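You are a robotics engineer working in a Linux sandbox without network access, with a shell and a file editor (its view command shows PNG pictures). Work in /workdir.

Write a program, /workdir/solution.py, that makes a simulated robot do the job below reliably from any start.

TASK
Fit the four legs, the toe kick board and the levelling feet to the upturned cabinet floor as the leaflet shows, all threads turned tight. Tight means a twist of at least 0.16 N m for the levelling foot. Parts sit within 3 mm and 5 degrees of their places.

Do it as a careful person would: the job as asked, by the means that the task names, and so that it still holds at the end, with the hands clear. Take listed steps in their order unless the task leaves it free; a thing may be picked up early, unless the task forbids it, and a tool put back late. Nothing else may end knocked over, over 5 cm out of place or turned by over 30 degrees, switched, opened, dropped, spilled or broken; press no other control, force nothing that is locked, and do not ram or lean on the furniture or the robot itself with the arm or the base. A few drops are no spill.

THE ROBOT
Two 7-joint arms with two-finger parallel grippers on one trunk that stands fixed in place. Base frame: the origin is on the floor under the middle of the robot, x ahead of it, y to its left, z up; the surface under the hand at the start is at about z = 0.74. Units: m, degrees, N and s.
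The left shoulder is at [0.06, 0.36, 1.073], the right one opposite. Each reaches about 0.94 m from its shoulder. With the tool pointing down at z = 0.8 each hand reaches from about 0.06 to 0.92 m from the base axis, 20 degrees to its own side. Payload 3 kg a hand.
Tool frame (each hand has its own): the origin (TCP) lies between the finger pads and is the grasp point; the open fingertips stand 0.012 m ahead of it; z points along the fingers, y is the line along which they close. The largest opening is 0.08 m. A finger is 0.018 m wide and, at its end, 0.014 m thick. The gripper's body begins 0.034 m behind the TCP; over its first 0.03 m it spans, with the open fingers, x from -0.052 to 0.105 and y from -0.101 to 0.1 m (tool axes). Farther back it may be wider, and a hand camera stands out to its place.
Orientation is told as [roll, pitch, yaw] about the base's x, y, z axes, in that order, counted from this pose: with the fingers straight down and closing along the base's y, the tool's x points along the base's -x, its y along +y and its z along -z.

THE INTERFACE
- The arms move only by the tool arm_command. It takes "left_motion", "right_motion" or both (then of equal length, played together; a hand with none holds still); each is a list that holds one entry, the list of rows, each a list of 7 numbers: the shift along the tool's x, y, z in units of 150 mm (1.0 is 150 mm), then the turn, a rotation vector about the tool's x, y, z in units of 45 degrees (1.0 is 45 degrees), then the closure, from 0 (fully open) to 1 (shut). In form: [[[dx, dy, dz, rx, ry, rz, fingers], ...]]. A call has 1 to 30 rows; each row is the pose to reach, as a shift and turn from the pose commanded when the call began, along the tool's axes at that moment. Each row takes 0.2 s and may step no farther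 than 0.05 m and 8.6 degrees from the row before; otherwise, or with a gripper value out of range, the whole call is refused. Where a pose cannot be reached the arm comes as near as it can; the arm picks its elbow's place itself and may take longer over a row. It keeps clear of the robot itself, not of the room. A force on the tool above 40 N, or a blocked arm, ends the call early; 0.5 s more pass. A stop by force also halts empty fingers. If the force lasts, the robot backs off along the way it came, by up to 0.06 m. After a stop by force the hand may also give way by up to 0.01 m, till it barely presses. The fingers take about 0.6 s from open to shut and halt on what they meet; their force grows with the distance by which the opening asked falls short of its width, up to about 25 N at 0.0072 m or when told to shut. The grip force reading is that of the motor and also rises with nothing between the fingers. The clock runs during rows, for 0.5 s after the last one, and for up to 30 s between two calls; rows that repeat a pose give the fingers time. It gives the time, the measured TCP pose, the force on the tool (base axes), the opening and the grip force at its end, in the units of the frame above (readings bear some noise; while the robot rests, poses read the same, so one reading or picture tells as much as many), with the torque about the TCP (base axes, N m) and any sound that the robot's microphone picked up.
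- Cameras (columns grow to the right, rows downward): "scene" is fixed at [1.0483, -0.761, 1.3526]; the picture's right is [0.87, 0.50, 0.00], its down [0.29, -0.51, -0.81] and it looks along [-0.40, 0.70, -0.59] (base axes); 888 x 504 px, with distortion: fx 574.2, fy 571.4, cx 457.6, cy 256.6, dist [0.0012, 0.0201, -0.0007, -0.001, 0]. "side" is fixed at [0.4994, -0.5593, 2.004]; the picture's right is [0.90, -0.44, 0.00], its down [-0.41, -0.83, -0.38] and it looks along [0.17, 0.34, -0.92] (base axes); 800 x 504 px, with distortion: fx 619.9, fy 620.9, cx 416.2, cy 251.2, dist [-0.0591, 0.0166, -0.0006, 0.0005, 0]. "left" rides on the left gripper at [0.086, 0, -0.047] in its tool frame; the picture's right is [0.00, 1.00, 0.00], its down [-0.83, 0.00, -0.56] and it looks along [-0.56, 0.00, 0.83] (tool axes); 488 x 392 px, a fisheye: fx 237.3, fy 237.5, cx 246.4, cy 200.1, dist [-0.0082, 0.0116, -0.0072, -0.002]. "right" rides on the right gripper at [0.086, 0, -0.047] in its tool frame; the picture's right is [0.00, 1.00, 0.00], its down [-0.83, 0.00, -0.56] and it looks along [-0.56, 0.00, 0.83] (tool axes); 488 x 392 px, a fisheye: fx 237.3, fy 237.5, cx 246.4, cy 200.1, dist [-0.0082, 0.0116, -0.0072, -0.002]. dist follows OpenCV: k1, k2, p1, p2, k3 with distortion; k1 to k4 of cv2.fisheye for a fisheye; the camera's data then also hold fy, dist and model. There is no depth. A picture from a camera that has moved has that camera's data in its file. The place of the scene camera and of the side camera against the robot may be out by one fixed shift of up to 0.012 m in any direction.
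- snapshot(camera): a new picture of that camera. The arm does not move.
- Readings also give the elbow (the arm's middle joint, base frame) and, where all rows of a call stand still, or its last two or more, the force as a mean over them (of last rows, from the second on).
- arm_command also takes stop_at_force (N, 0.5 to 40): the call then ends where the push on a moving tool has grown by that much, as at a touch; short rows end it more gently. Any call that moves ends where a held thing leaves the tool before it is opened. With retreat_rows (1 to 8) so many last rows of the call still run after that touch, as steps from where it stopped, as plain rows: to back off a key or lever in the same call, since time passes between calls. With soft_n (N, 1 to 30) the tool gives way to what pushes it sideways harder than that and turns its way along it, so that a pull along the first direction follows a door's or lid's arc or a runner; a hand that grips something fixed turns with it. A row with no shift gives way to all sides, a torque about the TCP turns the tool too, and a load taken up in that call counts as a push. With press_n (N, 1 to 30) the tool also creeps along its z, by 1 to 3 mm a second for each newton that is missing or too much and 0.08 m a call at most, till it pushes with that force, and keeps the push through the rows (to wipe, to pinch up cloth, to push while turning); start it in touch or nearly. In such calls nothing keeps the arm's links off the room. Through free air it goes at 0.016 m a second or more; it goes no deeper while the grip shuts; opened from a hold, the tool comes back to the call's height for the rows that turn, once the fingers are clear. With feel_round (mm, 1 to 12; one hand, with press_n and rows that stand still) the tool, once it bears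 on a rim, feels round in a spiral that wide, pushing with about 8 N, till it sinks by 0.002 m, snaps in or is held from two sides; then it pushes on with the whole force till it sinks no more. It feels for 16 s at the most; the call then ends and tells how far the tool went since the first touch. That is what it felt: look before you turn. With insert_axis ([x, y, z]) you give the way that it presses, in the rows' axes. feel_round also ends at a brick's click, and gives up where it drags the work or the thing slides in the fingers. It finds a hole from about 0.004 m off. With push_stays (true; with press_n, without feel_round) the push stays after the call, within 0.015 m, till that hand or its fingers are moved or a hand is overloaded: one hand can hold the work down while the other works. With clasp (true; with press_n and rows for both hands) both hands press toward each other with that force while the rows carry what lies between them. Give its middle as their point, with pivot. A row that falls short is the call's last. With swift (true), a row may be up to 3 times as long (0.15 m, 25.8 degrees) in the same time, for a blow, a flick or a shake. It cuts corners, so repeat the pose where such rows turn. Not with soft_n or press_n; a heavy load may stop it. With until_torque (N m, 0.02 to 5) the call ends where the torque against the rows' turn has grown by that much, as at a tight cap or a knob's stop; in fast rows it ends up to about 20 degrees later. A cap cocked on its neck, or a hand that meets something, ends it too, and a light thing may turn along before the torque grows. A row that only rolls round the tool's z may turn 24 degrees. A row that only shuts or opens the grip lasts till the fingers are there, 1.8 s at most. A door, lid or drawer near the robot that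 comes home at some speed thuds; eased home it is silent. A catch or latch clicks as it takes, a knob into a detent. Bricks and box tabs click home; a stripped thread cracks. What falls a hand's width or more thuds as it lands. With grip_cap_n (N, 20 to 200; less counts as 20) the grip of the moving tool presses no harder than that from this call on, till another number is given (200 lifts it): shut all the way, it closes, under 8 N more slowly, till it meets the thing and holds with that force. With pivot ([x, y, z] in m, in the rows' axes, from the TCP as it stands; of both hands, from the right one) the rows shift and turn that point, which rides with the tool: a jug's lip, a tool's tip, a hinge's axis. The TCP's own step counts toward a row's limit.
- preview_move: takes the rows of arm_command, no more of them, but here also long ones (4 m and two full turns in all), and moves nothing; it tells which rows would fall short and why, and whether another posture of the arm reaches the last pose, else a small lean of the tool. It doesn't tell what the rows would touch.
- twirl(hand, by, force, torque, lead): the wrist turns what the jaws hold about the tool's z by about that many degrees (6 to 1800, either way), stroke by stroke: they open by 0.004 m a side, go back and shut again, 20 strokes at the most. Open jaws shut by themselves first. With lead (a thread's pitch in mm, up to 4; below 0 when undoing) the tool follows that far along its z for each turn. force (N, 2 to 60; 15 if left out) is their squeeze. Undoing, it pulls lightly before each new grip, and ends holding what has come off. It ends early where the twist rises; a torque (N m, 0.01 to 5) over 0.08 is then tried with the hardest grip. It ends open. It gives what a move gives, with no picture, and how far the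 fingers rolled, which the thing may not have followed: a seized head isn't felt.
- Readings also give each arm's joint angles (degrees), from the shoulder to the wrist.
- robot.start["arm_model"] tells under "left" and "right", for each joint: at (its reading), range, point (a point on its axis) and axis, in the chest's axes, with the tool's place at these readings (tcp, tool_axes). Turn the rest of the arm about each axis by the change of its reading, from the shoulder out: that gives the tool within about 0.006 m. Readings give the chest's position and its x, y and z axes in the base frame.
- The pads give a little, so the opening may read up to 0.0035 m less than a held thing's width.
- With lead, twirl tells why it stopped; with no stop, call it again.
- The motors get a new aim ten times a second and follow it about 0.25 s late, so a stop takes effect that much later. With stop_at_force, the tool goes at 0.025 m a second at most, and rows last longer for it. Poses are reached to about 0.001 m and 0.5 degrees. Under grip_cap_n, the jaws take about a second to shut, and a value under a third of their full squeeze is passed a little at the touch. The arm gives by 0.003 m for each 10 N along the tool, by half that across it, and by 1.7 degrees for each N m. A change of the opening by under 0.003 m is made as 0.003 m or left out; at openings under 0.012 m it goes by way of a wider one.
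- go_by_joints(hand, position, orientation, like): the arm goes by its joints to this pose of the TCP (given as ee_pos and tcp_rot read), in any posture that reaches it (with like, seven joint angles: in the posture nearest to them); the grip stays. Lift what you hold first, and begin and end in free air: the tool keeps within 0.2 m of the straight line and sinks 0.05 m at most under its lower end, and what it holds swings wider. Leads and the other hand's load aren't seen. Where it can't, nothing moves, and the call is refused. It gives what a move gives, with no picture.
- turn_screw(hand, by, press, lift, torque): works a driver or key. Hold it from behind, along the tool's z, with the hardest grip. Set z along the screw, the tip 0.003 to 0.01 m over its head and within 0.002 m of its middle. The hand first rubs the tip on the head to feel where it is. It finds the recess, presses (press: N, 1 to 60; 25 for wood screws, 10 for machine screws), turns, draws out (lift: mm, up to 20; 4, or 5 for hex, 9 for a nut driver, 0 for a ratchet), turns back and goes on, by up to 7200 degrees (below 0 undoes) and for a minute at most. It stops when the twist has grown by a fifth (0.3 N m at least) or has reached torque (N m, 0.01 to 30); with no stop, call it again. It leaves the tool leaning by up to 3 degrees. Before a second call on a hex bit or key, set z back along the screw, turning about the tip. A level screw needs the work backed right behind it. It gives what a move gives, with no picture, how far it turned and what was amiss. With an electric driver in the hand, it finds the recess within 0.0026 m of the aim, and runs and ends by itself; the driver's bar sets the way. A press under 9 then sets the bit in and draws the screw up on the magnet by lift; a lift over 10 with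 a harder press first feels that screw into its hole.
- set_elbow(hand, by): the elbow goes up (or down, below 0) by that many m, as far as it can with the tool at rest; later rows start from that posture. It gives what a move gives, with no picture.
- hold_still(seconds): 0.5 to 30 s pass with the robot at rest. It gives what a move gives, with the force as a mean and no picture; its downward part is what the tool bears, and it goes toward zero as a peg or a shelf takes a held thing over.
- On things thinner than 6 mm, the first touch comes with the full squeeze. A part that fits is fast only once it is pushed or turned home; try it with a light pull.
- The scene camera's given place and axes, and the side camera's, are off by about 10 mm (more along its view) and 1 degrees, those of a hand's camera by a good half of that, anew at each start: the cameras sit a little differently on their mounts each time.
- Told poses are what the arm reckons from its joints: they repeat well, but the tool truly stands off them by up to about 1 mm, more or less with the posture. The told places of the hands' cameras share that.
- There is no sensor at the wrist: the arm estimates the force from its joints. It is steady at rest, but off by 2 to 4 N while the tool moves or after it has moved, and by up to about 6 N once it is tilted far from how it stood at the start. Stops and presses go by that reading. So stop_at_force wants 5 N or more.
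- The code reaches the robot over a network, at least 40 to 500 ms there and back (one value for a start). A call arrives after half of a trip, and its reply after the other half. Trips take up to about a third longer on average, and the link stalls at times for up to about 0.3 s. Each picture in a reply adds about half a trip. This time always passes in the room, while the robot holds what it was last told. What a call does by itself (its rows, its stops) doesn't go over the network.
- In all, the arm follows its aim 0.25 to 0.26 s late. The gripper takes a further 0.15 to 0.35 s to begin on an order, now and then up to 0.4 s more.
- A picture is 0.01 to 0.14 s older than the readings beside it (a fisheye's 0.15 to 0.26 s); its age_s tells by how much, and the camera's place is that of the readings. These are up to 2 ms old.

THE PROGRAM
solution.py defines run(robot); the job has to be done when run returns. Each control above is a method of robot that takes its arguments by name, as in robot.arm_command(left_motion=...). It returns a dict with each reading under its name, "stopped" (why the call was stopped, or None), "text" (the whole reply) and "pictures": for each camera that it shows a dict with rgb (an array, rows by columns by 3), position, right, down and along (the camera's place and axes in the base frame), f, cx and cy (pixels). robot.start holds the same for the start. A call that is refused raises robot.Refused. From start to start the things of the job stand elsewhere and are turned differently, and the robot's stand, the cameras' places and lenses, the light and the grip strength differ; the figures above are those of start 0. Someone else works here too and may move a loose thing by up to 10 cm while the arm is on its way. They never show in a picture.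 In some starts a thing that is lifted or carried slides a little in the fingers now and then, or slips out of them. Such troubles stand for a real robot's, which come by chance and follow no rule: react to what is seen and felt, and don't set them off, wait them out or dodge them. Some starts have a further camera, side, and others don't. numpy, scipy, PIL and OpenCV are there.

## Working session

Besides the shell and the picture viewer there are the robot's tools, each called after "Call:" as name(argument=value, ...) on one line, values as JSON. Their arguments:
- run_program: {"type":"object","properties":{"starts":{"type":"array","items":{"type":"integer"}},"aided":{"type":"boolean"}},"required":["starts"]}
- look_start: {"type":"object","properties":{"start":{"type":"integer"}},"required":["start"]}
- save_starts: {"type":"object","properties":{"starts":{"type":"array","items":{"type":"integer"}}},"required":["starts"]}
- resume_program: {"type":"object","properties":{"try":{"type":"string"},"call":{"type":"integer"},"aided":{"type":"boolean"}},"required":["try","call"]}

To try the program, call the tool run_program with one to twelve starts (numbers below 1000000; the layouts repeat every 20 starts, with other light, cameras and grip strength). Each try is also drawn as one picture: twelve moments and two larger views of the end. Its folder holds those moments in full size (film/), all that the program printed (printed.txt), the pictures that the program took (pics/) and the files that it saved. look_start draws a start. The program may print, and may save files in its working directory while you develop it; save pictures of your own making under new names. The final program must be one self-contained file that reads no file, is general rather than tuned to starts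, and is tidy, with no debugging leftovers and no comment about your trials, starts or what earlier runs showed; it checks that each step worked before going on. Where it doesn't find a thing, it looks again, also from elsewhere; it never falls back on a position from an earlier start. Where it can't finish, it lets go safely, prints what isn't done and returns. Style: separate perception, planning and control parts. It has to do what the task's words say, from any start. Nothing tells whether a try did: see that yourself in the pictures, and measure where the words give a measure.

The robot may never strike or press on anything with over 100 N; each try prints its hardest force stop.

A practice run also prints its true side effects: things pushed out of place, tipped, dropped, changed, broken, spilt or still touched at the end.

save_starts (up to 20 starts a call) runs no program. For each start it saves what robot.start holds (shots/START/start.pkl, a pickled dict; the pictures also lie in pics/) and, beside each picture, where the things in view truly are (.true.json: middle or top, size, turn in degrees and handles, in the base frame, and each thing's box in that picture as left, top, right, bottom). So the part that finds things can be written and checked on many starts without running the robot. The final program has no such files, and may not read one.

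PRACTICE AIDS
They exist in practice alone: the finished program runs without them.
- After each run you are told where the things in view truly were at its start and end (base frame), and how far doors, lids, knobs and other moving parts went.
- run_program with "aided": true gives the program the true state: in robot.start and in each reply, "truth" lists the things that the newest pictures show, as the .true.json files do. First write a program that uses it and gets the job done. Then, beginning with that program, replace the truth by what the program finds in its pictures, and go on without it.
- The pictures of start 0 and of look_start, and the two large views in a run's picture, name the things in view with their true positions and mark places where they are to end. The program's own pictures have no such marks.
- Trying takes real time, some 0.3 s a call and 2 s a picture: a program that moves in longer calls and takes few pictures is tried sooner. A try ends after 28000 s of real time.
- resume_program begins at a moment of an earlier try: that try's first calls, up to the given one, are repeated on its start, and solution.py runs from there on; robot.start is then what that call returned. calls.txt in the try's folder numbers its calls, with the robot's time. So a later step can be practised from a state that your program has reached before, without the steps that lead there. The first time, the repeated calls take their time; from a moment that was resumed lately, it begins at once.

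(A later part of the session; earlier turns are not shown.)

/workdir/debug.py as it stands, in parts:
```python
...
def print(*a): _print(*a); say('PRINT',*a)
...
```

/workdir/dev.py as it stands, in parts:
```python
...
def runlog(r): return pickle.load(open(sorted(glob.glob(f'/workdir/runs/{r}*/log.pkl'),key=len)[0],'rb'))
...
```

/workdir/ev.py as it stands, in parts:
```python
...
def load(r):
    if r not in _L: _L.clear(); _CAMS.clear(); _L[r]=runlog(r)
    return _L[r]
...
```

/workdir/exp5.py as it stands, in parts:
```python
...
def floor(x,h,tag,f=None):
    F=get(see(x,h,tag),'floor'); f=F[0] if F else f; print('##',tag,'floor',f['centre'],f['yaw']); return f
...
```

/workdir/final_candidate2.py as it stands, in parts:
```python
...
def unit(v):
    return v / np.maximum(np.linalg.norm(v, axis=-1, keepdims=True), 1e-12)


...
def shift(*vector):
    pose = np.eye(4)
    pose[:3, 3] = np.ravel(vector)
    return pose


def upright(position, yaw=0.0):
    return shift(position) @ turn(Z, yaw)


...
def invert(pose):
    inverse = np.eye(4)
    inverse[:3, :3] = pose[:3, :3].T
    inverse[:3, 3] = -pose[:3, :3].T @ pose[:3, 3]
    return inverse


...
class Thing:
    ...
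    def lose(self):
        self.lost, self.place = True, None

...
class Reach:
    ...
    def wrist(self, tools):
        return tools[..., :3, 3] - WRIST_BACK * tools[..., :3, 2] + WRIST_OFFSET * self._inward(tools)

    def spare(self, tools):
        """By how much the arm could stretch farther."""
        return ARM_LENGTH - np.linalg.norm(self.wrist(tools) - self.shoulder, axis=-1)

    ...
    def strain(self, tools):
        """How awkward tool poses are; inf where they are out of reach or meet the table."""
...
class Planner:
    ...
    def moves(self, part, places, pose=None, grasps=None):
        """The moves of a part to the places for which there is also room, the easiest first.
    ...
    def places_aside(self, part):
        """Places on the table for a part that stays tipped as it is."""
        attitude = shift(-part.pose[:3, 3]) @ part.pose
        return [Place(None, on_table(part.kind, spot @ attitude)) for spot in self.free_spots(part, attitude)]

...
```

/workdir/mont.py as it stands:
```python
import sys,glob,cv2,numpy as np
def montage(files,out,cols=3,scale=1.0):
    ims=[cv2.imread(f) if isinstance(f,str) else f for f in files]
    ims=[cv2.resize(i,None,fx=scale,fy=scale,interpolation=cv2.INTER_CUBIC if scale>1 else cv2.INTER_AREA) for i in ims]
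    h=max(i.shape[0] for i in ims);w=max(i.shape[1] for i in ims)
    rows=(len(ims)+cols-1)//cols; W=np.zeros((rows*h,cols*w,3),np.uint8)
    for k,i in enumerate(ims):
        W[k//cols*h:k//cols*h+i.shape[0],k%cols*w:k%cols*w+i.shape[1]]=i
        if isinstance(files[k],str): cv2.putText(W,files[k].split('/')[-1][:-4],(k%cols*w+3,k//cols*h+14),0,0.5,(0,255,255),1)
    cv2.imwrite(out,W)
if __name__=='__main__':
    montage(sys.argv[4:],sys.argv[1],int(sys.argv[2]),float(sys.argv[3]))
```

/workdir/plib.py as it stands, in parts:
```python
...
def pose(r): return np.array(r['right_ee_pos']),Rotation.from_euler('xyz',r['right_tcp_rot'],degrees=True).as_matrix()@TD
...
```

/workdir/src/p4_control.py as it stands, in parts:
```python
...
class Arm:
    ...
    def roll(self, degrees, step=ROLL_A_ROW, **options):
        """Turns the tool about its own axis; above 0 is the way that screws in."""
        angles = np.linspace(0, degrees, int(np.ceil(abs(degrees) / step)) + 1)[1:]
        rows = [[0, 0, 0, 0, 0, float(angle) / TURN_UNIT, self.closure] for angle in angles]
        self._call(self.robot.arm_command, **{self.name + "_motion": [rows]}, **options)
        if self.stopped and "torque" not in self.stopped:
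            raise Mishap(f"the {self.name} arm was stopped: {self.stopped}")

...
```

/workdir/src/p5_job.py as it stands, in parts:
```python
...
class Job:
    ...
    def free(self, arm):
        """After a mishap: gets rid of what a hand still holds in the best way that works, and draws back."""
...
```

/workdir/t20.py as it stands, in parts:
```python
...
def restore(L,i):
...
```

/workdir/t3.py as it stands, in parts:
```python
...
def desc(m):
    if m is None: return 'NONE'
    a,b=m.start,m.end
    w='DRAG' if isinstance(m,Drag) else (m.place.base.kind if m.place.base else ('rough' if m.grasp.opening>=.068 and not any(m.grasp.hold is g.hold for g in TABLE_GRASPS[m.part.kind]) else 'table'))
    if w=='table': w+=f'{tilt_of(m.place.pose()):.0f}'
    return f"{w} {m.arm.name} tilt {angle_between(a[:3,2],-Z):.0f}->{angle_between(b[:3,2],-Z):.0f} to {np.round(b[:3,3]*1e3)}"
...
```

```bash
cd /workdir && grep -E "until_torque" runs/055_start135/out.txt | sed 's/  */ /g' | cut -c1-130; R=runs/038_start135/pics; python mont.py o.png 4 0.8 $R/351_left.png $R/359_left.png $R/361_left.png $R/363_left.png $R/365_left.png $R/368_left.png $R/375_left.png $R/382_left.png $R/384_left.png $R/386_left.png $R/388_left.png $R/392_left.png $R/398_left.png $R/401_left.png $R/403_left.png $R/409_left.png
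```

```text
 805.4 387 arm_command {'until_torque': 0.3} [0.7961, -0.1198, 0.8673] F [-0.7, -0.2, -0.8] w 0.048 ['stopped in row 3 (right hand
 890.8 426 arm_command {'until_torque': 0.3} [0.7721, -0.3287, 0.8671] F [-0.9, -0.7, -0.6] w 0.0484 ['stopped in row 3 (right han
 976.5 465 arm_command {'until_torque': 0.3} [0.6479, -0.1027, 0.8676] F [-0.2, -0.3, 0.1] w 0.0484 ['stopped in row 4 (right hand
1062.3 504 arm_command {'until_torque': 0.3} [0.623, -0.311, 0.8667] F [-1.0, -0.7, -0.7] w 0.0488 ['stopped in row 3 (right hand)
```

View /workdir/o.png

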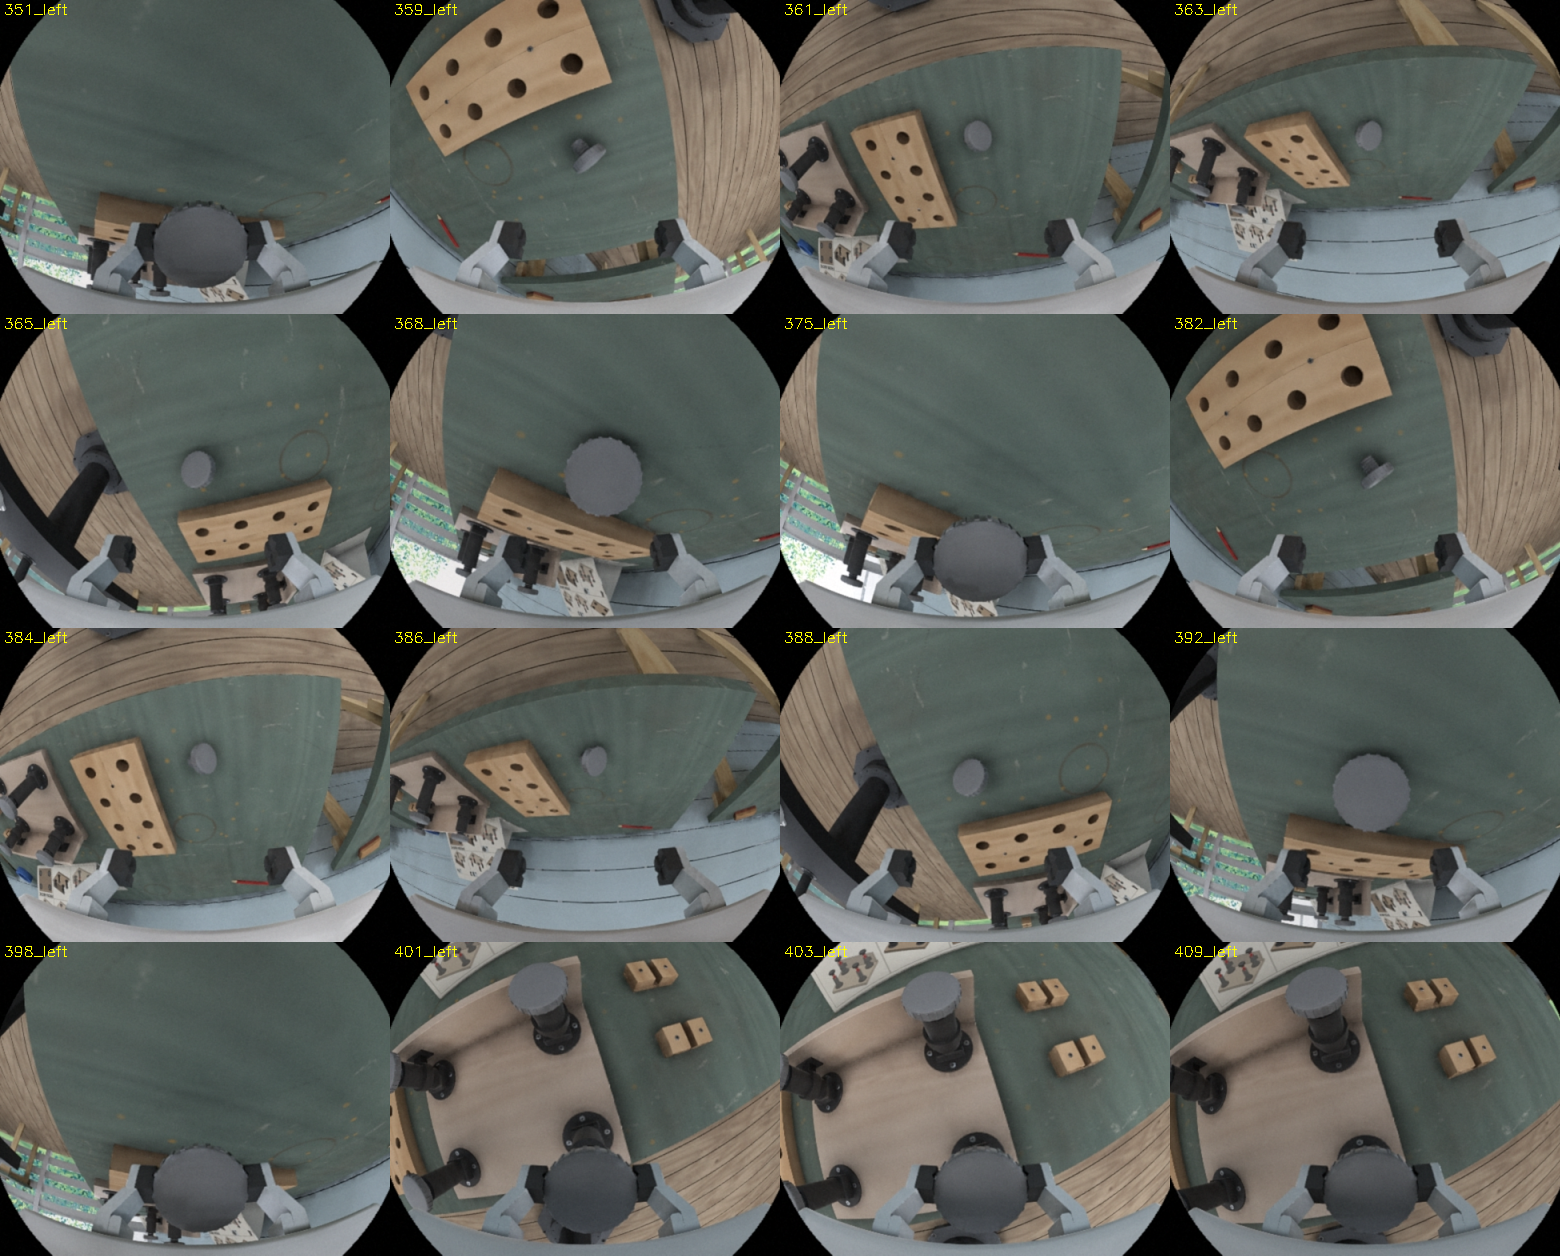

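```bash
cd /workdir && R=runs/038_start135/pics; ls $R | grep png | tr '\n' ' ' | cut -c 700-1500; python mont.py o.png 4 0.7 $R/303_right.png $R/311_right.png $R/323_left.png $R/335_left.png $R/345_left.png $R/412_left.png $R/418_left.png $R/420_left.png $R/426_left.png $R/428_left.png $R/434_left.png $R/436_left.png; python - <<'EOF'
import json,numpy as np
for n in ['323_left','345_left','351_left','368_left','375_left','392_left','398_left','401_left','403_left','409_left','412_left','418_left','420_left','426_left','428_left','434_left','436_left']:
    j=json.load(open(f'/workdir/runs/038_start135/pics/{n}.json'))
    r,d,a=[np.array(j[k]) for k in('right','down','along')]
    x=-.83*d-.56*a; z=-.56*d+.83*a; x/=np.linalg.norm(x); z/=np.linalg.norm(z)
    p=np.array(j['position'])-.086*x+.047*z
    print(n,np.round(p,4),'tilt',round(np.degrees(np.arccos(-z[2]))),'z',np.round(z,2),'x',np.round(x,2))
EOF
```

```text
ft.png 184_right.png 186_right.png 188_right.png 190_right.png 194_right.png 199_right.png 203_right.png 205_right.png 210_right.png 212_right.png 218_right.png 222_right.png 225_right.png 227_right.png 230_right.png 232_right.png 235_right.png 240_right.png 244_right.png 246_right.png 251_right.png 254_right.png 257_right.png 263_right.png 266_right.png 268_right.png 273_right.png 277_right.png 281_left.png 286_left.png 288_left.png 291_left.png 296_left.png 299_left.png 303_right.png 311_right.png 323_left.png 335_left.png 337_left.png 339_left.png 341_left.png 345_left.png 351_left.png 359_left.png 361_left.png 363_left.png 365_left.png 368_left.png 375_left.png 382_left.png 384_left.png 386_left.png 388_left.png 392_left.png 398_left.png 401_left.png 403_left.png 409_left.png 412_left.p
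323_left [0.8608 0.0647 0.8381] tilt 20 z [ 0.32 -0.09 -0.94] x [-0.91  0.24 -0.34]
345_left [0.6773 0.2645 0.8192] tilt 23 z [ 0.2  -0.33 -0.92] x [-0.47  0.8  -0.38]
351_left [0.6788 0.2666 0.7985] tilt 23 z [ 0.2  -0.33 -0.92] x [-0.46  0.8  -0.39]
368_left [0.6787 0.2591 0.8188] tilt 24 z [ 0.13 -0.38 -0.91] x [-0.6   0.7  -0.38]
375_left [0.6803 0.2613 0.7993] tilt 24 z [ 0.14 -0.38 -0.91] x [-0.61  0.69 -0.38]
392_left [0.672  0.2709 0.8181] tilt 19 z [ 0.13 -0.31 -0.94] x [-0.4   0.85 -0.33]
398_left [0.6733 0.2722 0.7987] tilt 19 z [ 0.13 -0.3  -0.94] x [-0.4   0.86 -0.33]
401_left [ 0.6177 -0.3107  0.9129] tilt 33 z [ 0.51 -0.2  -0.84] x [ 0.78 -0.29  0.55]
403_left [ 0.6189 -0.3107  0.8916] tilt 43 z [ 0.64 -0.24 -0.73] x [ 0.69 -0.24  0.68]
409_left [ 0.6201 -0.3129  0.8824] tilt 44 z [ 0.64 -0.25 -0.72] x [ 0.68 -0.23  0.69]
412_left [ 0.6194 -0.3104  0.8906] tilt 43 z [ 0.64 -0.24 -0.73] x [ 0.69 -0.24  0.69]
418_left [ 0.62   -0.3129  0.8817] tilt 44 z [ 0.64 -0.25 -0.72] x [ 0.68 -0.24  0.69]
420_left [ 0.6193 -0.311   0.8917] tilt 43 z [ 0.64 -0.24 -0.73] x [ 0.69 -0.24  0.68]
426_left [ 0.6198 -0.3135  0.8814] tilt 44 z [ 0.64 -0.25 -0.72] x [ 0.68 -0.23  0.69]
428_left [ 0.6192 -0.3098  0.8918] tilt 43 z [ 0.64 -0.24 -0.73] x [ 0.69 -0.25  0.68]
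434_left [ 0.6201 -0.3129  0.8815] tilt 44 z [ 0.64 -0.25 -0.72] x [ 0.68 -0.24  0.69]
436_left [ 0.6192 -0.3103  0.8907] tilt 43 z [ 0.64 -0.24 -0.73] x [ 0.69 -0.24  0.68]
```

View /workdir/o.png

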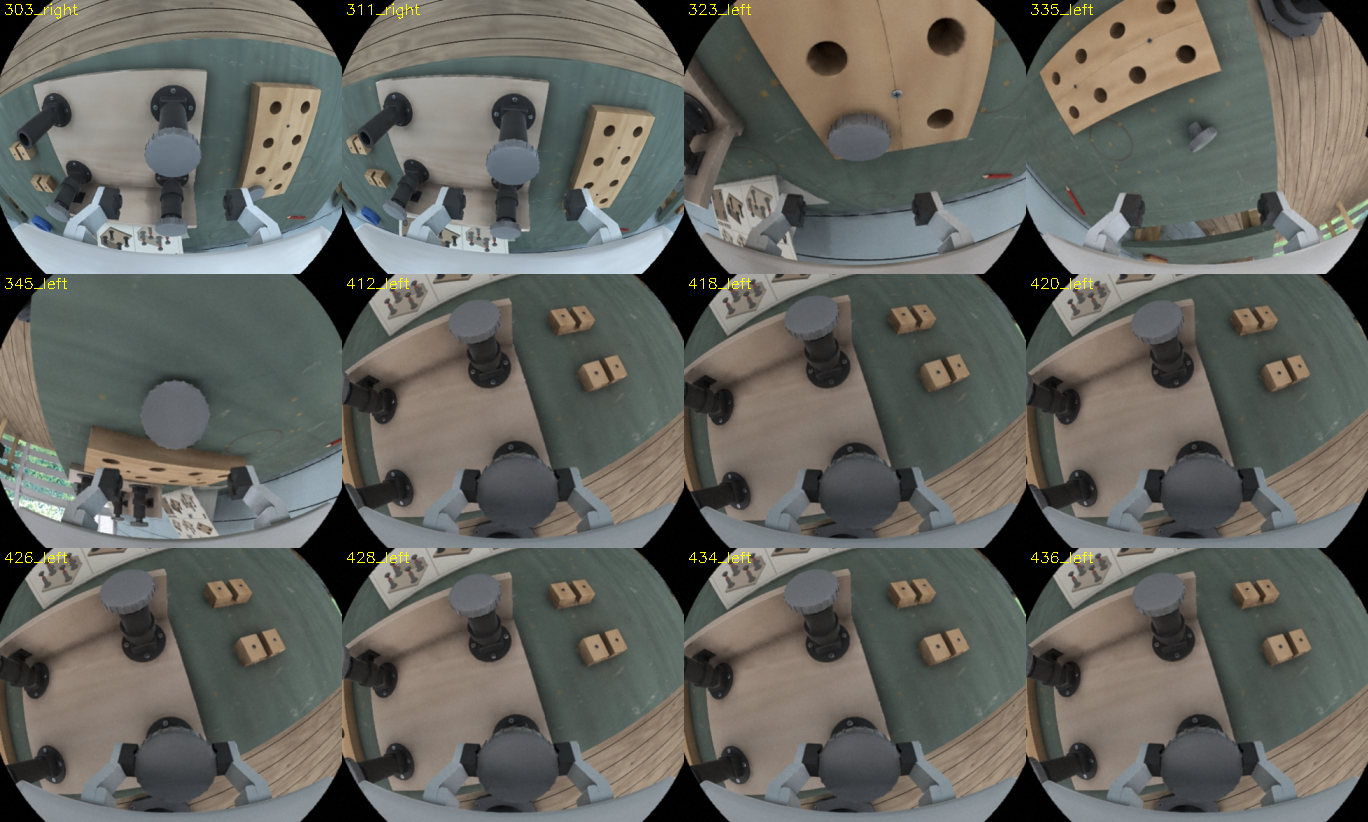

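```bash
cd /workdir && for r in runs/026_* runs/028_*; do echo -n "${r:10} floor $(grep 'refit floor True' $r/out.txt | tail -1 | sed 's/.*True q[^ ]* *//; s/err\[[^]]*\]//; s/  */ /g') | "; grep "MOVE.*foot" $r/out.txt | sed 's/\[ */[/g; s/  */ /g' | awk '{printf "%s c%s x%d>(%d,%d)t%s  ", substr($6,1,1), $8, substr($9,2), substr($17,2), $18, $21}'; echo; done | cut -c1-220
```

```text
tart105 floor [ 694.7 -204.9 760.6] y-89.5 t0.2 | r c0.12 x654>(620,-309)ttilt  r c0.37 x724>(769,-307)t5  l c0.36 x794>(617,-104)t4  l c2.05 x861>(766,-97)t19  
tart106 floor [ 697.1 -205.7 759.9] y-89.6 t0.1 | r c0.30 x654>(623,-311)t0  r c0.36 x724>(0,0)ttilt  l c0.38 x795>(0,0)ttilt  l c2.15 x862>(773,-98)t20  
tart107 floor [ 694.5 -205.3 760.6] y-91.2 t0.1 | r c0.21 x653>(767,-311)t1  r c0.32 x725>(619,-308)t1  l c0.15 x793>(624,-100)ttilt  l c2.05 x860>(0,0)ttilt  r c0.13 x704>(771,-102)t1  
tart108 floor [ 698.3 -213.5 760.7] y-93.1 t0.1 | r c0.11 x655>(796,-126)t0  r c0.20 x725>(771,-331)t4  l c0.19 x795>(644,-108)t5  l c4.29 x861>(0,0)ttilt  r c0.14 x655>(624,-314)t1  r c0.10 x655>(619,-314)t1  
tart109 floor [ 699.6 -215.8 761. ] y-89.9 t0.1 | r c0.17 x653>(624,-318)t1  r c0.21 x724>(775,-318)t5  l c0.18 x794>(625,-112)t4  l c2.24 x862>(772,-108)t19  
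tart110 floor [ 701.6 -209.8 761. ] y-90.0 t0.0 | r c0.30 x653>(625,-314)t1  r c0.34 x724>(776,-314)t1  r c0.19 x723>(775,-311)t6  l c0.35 x793>(629,-102)t3  l c2.09 x861>(774,-101)t19  
tart111 floor [ 697.5 -200.3 760. ] y-89.5 t0.1 | r c0.30 x654>(623,-306)t0  r c0.36 x724>(0,0)ttilt  l c0.38 x795>(619,-95)t6  l c2.15 x862>(771,-93)t20  
tart112 floor [ 711. -210.3 760.1] y-91.7 t0.0 | r c0.30 x654>(0,0)ttilt  r c0.35 x726>(0,0)ttilt  l c0.39 x796>(634,-104)t6  l c2.76 x862>(787,-107)t20  
tart113 floor [ 697.4 -209.2 759.9] y-91.6 t0.1 | r c0.12 x654>(618,-312)t1  r c0.15 x722>(769,-315)t1  l c0.18 x792>(628,-101)t3  l c2.07 x861>(773,-103)t19  
tart114 floor [ 698.2 -216.2 760.6] y-89.7 t0.0 | r c0.30 x655>(772,-320)t1  r c0.22 x723>(622,-320)t6  l c0.15 x794>(623,-111)t3  l c2.12 x862>(772,-107)t19  
tart115 floor [ 704.7 -213.9 760.1] y-95.3 t0.1 | r c0.10 x654>(621,-311)t0  r c0.21 x724>(769,-323)t5  l c0.21 x794>(638,-104)t5  l c3.44 x861>(785,-114)t20  
tart116 floor [ 698.3 -202.7 760.2] y-90.6 t0.1 | r c0.30 x654>(621,-307)t0  r c0.36 x725>(773,-309)t4  l c0.37 x795>(623,-96)t5  l c2.17 x862>(771,-96)t20  
tart117 floor [ 698.6 -205.8 760.1] y-91.4 t0.1 | r c0.30 x654>(620,-309)t0  r c0.36 x725>(771,-313)ttilt  l c0.38 x795>(624,-98)ttilt  l c2.11 x861>(772,-101)t20  
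tart118 floor [ 709.3 -220.8 760.7] y-96.2 t0.1 | r c0.30 x654>(795,-124)t0  r c0.37 x725>(775,-331)t4  l c0.21 x795>(0,0)t]  l c4.71 x860>(620,-314)t30  
tart119 floor [ 708.3 -216.5 760.6] y-87.4 t0.1 | r c0.30 x654>(786,-317)t1  r c0.38 x725>(638,-322)t1  l c0.19 x794>(630,-114)t4  l c2.12 x861>(773,-104)ttilt  
tart120 floor [ 700.6 -213.7 760.7] y-90.7 t0.1 | r c0.30 x655>(623,-317)t1  r c0.34 x725>(774,-318)t0  l c0.16 x794>(627,-109)t3  l c2.13 x862>(772,-107)t19  
```

```bash
cd /workdir; sed -n '/^class Scene/,/def true_seat/p' src/p2_perception.py; sed -n '/def bareness/,$p' src/p2_perception.py; cat t20.py | head -40
```

```text
class Scene:
    """The things on the table, kept up to date from the views."""

    def __init__(self):
        self.floor, self.rack, self.holder, self.board = map(Thing, ("floor", "rack", "holder", "board"))
        self.legs = [Thing("leg") for _ in SOCKETS]
        self.feet = [Thing("foot") for _ in SOCKETS]
        self.things = [self.floor, self.rack, self.holder, self.board] + self.legs + self.feet
        self.stages = {"leg": self.legs, "board": [self.board], "foot": self.feet}
        self.stands = {
            "leg": [Place(self.rack, shift(x, y, 0), QUARTER_TURNS, SPIGOT_LENGTH) for x, y in RACK_HOLES if y > 0],
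            "foot": [Place(self.rack, shift(x, y, 0), ANY_TURN, STUD_LENGTH) for x, y in RACK_HOLES if y < 0],
            "board": [Place(self.holder, shift(0, 0, HOLDER_SEAT + BOARD_HEIGHT / 2), (0, 180),
                            HOLDER_HEIGHT - HOLDER_SEAT)]}
        self.goals = {
            "leg": [Place(self.floor, shift(x, y, SOCKET_HEIGHT), QUARTER_TURNS, SPIGOT_LENGTH) for x, y in SOCKETS],
            "foot": [Place(leg, shift(0, 0, LEG_HEIGHT + THREAD_LENGTH), ANY_TURN, STUD_LENGTH - THREAD_LENGTH)
                     for leg in self.legs],
            "board": [Place(self.floor, shift(0, SOCKETS[0][1] + RING_OFFSET, BOARD_HEIGHT / 2), (0,),
                            SOCKET_HEIGHT + LEG_HEIGHT - BOARD_HEIGHT / 2 - RING_Z[0], BOARD_VEER)]}
        self.views = deque(maxlen=16)
        self.area = np.zeros(table_points(CELL).shape[:2], np.uint8)

    @property
    def lost(self):
        return [thing for thing in self.things if thing.lost]

    def known(self, *but):
        return [thing for thing in self.things if not thing.lost and thing not in but]

    def free(self, places):
        """Those of the places that are empty and can be used."""
        return [place for place in places if all(thing.place is not place for thing in self.things)
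                and not place.base.lost and (place.base.kind != "leg" or place.base.root is self.floor)]

    def free_places(self, kind):
        return self.free(self.goals.get(kind, []) + self.stands.get(kind, []))

    def loose(self, kind):
        """The parts of a kind that are not in the work."""
        return [part for part in self.stages[kind] if part.place not in self.goals[kind]]

    def open_goals(self, kind):
        """The free places in the work for a kind of part, once the parts that come before it are in."""
        earlier = itertools.takewhile(lambda other: other != kind, self.stages)
        return [] if any(map(self.loose, earlier)) else self.free(self.goals[kind])

    def removable(self):
        """The parts in the work that no other part keeps there."""
        fitted = [part for kind, parts in self.stages.items() for part in parts if part.place in self.goals[kind]]
        ringed = [leg for leg in self.legs if self.board in fitted and leg.place in self.goals["leg"][:2]]
        kept = ringed + [self.board] * any(map(self.riders, ringed))
        return [part for part in fitted if part not in kept and not self.riders(part)]

    def riders(self, base):
        """All that sits on a thing, and on that."""
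        direct = [thing for thing in self.known() if thing.place and thing.place.base is base]
        return direct + [rider for thing in direct for rider in self.riders(thing)]

    def move(self, thing, pose):
        """Notes a new pose for a thing; what sits on it goes along."""
        for rider in self.riders(thing):
            rider.pose = pose @ invert(thing.pose) @ rider.pose
        thing.pose, thing.lost = pose, False

    def true_seat(self, part):
    def bareness(self, views):
        """For each cell of the table, how much some views speak for (above 0) or against a bare top."""
        values = np.array([Evidence(view, self.known(), "table").at(table_points(CELL)) for view in views])
        return (values + np.minimum(values, 0)).sum(axis=0)

    def table_area(self):
        """Which cells of the grid belong to the table top, as far as it has been seen."""
        bare = cv2.erode(np.uint8(self.bareness(self.views) > 0.9), np.ones((5, 5)))
        if bare.any():
            self.area = cv2.fillConvexPoly(self.area, cv2.convexHull(cv2.findNonZero(bare | self.area)), 1)
        return cv2.dilate(self.area, np.ones((3, 3))) > 0

    def is_over_table(self, points):
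        """Whether points lie well inside the edges of the table top."""
        return value_under(cv2.erode(self.area, np.ones((11, 11)), borderValue=0), points).all()

    def room_for(self, part):
        """For each cell of the table, how far it is from the edge and from any other thing, known or not."""
        strange = cv2.morphologyEx(np.uint8(self.bareness(list(self.views)[-4:]) < -3), cv2.MORPH_OPEN, np.ones((5, 5)))
        free = np.uint8(self.area > strange)
        for thing in self.known(part):
            cells = (transform(thing.pose, SURFACES[thing.kind]) - SEARCH_CORNER)[:, 1::-1] / CELL
            cv2.fillConvexPoly(free, cv2.convexHull(np.int32(cells)), 0)
        return CELL * cv2.distanceTransform(np.pad(free, 1), cv2.DIST_L2, 3)[1:-1, 1:-1]
from t3 import *
def restore(L,i):
    j,sc=mkjob(); e=L[i]
    for t,p,l in zip(sc.things,e['poses'],e['lost']): t.pose,t.lost,t.place=p,l,None
    for _ in range(2):
        for t in sc.things[3:]:
            if t.place is None and not t.lost and (e['load'] is None or t is not sc.things[e['load']]): sc.note_place(t)
    arm=[a for a in j.arms if a.name==e['h']][0]; arm.pose=P4(e['p'],e['R']); arm.opening=e['w']
    if e['load'] is not None: arm.load=sc.things[e['load']]; arm.hold=invert(arm.load.pose)@arm.pose
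    return j,sc,arm
if __name__=='__main__':
    L=runlog('022_start8'); j,sc,arm=restore(L,120); part=arm.load
    print([(t.kind,t.place.base.kind if t.place else None) for t in sc.things])
    for m in itertools.islice(j.planner.next_moves([part]),3):
        print(desc(m)); ob=Obstacles(sc.known(part))
        for h in (0,.02,.042):
            T=raised(m.end,h); print(h,ob.gap(finger_solids(arm.opening),T),ob.gap(HAND_SOLIDS,T),np.linalg.norm(ob.points-arm.reach.wrist(T),axis=1).min())
```

```bash
cd /workdir && sed -n 1,30p t3.py | cut -c1-220; cat > t34.py <<'EOF'
from t20 import *
L=runlog('055_start135'); j,sc,arm=restore(L,102); part=arm.load
print(arm.name,part.kind,np.round(arm.pose[:3,3],3))
z=unit(np.array([.64,-.24,-.73])); x=np.array([.69,-.24,.68]); x=unit(x-z*(x@z)); T=shift(.6192,-.3103,.8907); T[:3,:3]=np.column_stack([x,np.cross(z,x),z])
arm.pose=T; part.pose=upright(T[:3,3]+.007*z-(0,0,.0065)); arm.hold=invert(part.pose)@T
print('roll',arm.reach.roll(T),'spare',arm.reach.spare(T),'strain',arm.reach.strain(T))
sc.floor.lose()
pl=j.planner.places_aside(part); print(len(pl))
print('aside',[desc(m) for m in itertools.islice(j.planner.moves(part,pl),2)])
print('back',[desc(m) for m in itertools.islice(j.planner.moves(part,sc.free(sc.stands['foot'])),2)])
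for p in pl[:48:6]:
    t=p.pose()@arm.hold; r=arm.reach
    print(np.round(t[:3,3],3),round(r.roll(t)),round(r.spare(t),3),round(r.wrist(t)[2],3),r.strain(t))
EOF
python t34.py
```

```text
# offline planner coverage for stray parts
from dev import *
import sys,pickle
class R: start=pickle.load(open('shots/0/start.pkl','rb'))
def mkjob():
    j=Job(R); sc=j.scene; sc.floor.pose=upright([.70,-.21,.758],-90); sc.rack.pose=upright([.76,.1,.77]); sc.holder.pose=upright([.76,-.5,.74],180)
    for t in sc.things: t.lost=False
    for ps in(sc.legs,sc.feet,[sc.board]):
        for p,pl in zip(ps,sc.stands[ps[0].kind]): p.pose,p.place=pl.pose(),pl
    P=table_points(CELL); sc.area=np.uint8(P[...,0]>.56)
    sc.bareness=lambda v: np.zeros(sc.area.shape)
    return j,sc
def put(sc,part,k):
    pl=sc.goals[part.kind][k]; part.pose,part.place=pl.pose(),pl
def desc(m):
    if m is None: return 'NONE'
    a,b=m.start,m.end
    w='DRAG' if isinstance(m,Drag) else (m.place.base.kind if m.place.base else ('rough' if m.grasp.opening>=.068 and not any(m.grasp.hold is g.hold for g in TABLE_GRASPS[m.part.kind]) else 'table'))
    if w=='table': w+=f'{tilt_of(m.place.pose()):.0f}'
    return f"{w} {m.arm.name} tilt {angle_between(a[:3,2],-Z):.0f}->{angle_between(b[:3,2],-Z):.0f} to {np.round(b[:3,3]*1e3)}"
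ORDER=[2,3,0,1]
def sample(rng,kind):
    j,sc=mkjob(); k=rng.integers(4)
    G=sc.goals['leg']; order=np.argsort([g.pose()[0,3]+g.pose()[1,3]*3 for g in G])
    if kind=='leg':
        for i in range(k): put(sc,sc.legs[i],order[i])
        part=sc.legs[k]
    else:
        for i in range(4): put(sc,sc.legs[i],order[i])
        part=sc.board
left foot [ 0.62 -0.31  0.9 ]
roll -88.87485305845718 spare 0.03419812148747026 strain 3.422536864439098
48
aside []
back []
[ 0.66 -0.22  0.77] -34 -0.037 0.934 inf
[ 0.66 -0.22  0.77] -13 -0.111 0.955 inf
[ 0.68 -0.38  0.77] -84 -0.073 0.885 inf
[ 0.68 -0.38  0.77] 76 -0.312 0.976 inf
[ 0.68 -0.64  0.77] -77 -0.287 0.891 inf
[ 0.68 -0.64  0.77] 85 -0.509 0.971 inf
[ 0.68 -0.74  0.77] -75 -0.374 0.893 inf
[ 0.68 -0.74  0.77] 88 -0.59 0.969 inf
```

```bash
cd /workdir && wc -l src/*.py && cat build.sh && cat brief.sh
```

```text
  227 src/p1_model.py
  713 src/p2_perception.py
  434 src/p3_planning.py
  160 src/p4_control.py
  468 src/p5_job.py
 2002 total
#!/bin/bash
# build.sh [final | hookfile]
cd /workdir
cat src/p*.py > solution.py
if [ "$1" != final ]; then if [ -n "$1" ]; then sed "/^#HOOK/r $1" debug.py >> solution.py; else cat debug.py >> solution.py; fi; fi
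python -c "import solution" && rm -rf __pycache__
#!/bin/bash
# brief.sh run  : key lines of a run's log
grep -E "MOVE|INJECT|PRINT|search|False|END|Error|misfit|PASS|WIPE" runs/$1/out.txt | tail -n +${2:-5} | sed 's/  */ /g; s/\[ /[/g; s/Trying again: //' | grep -v "injected drop" | cut -c1-${3:-150}
```

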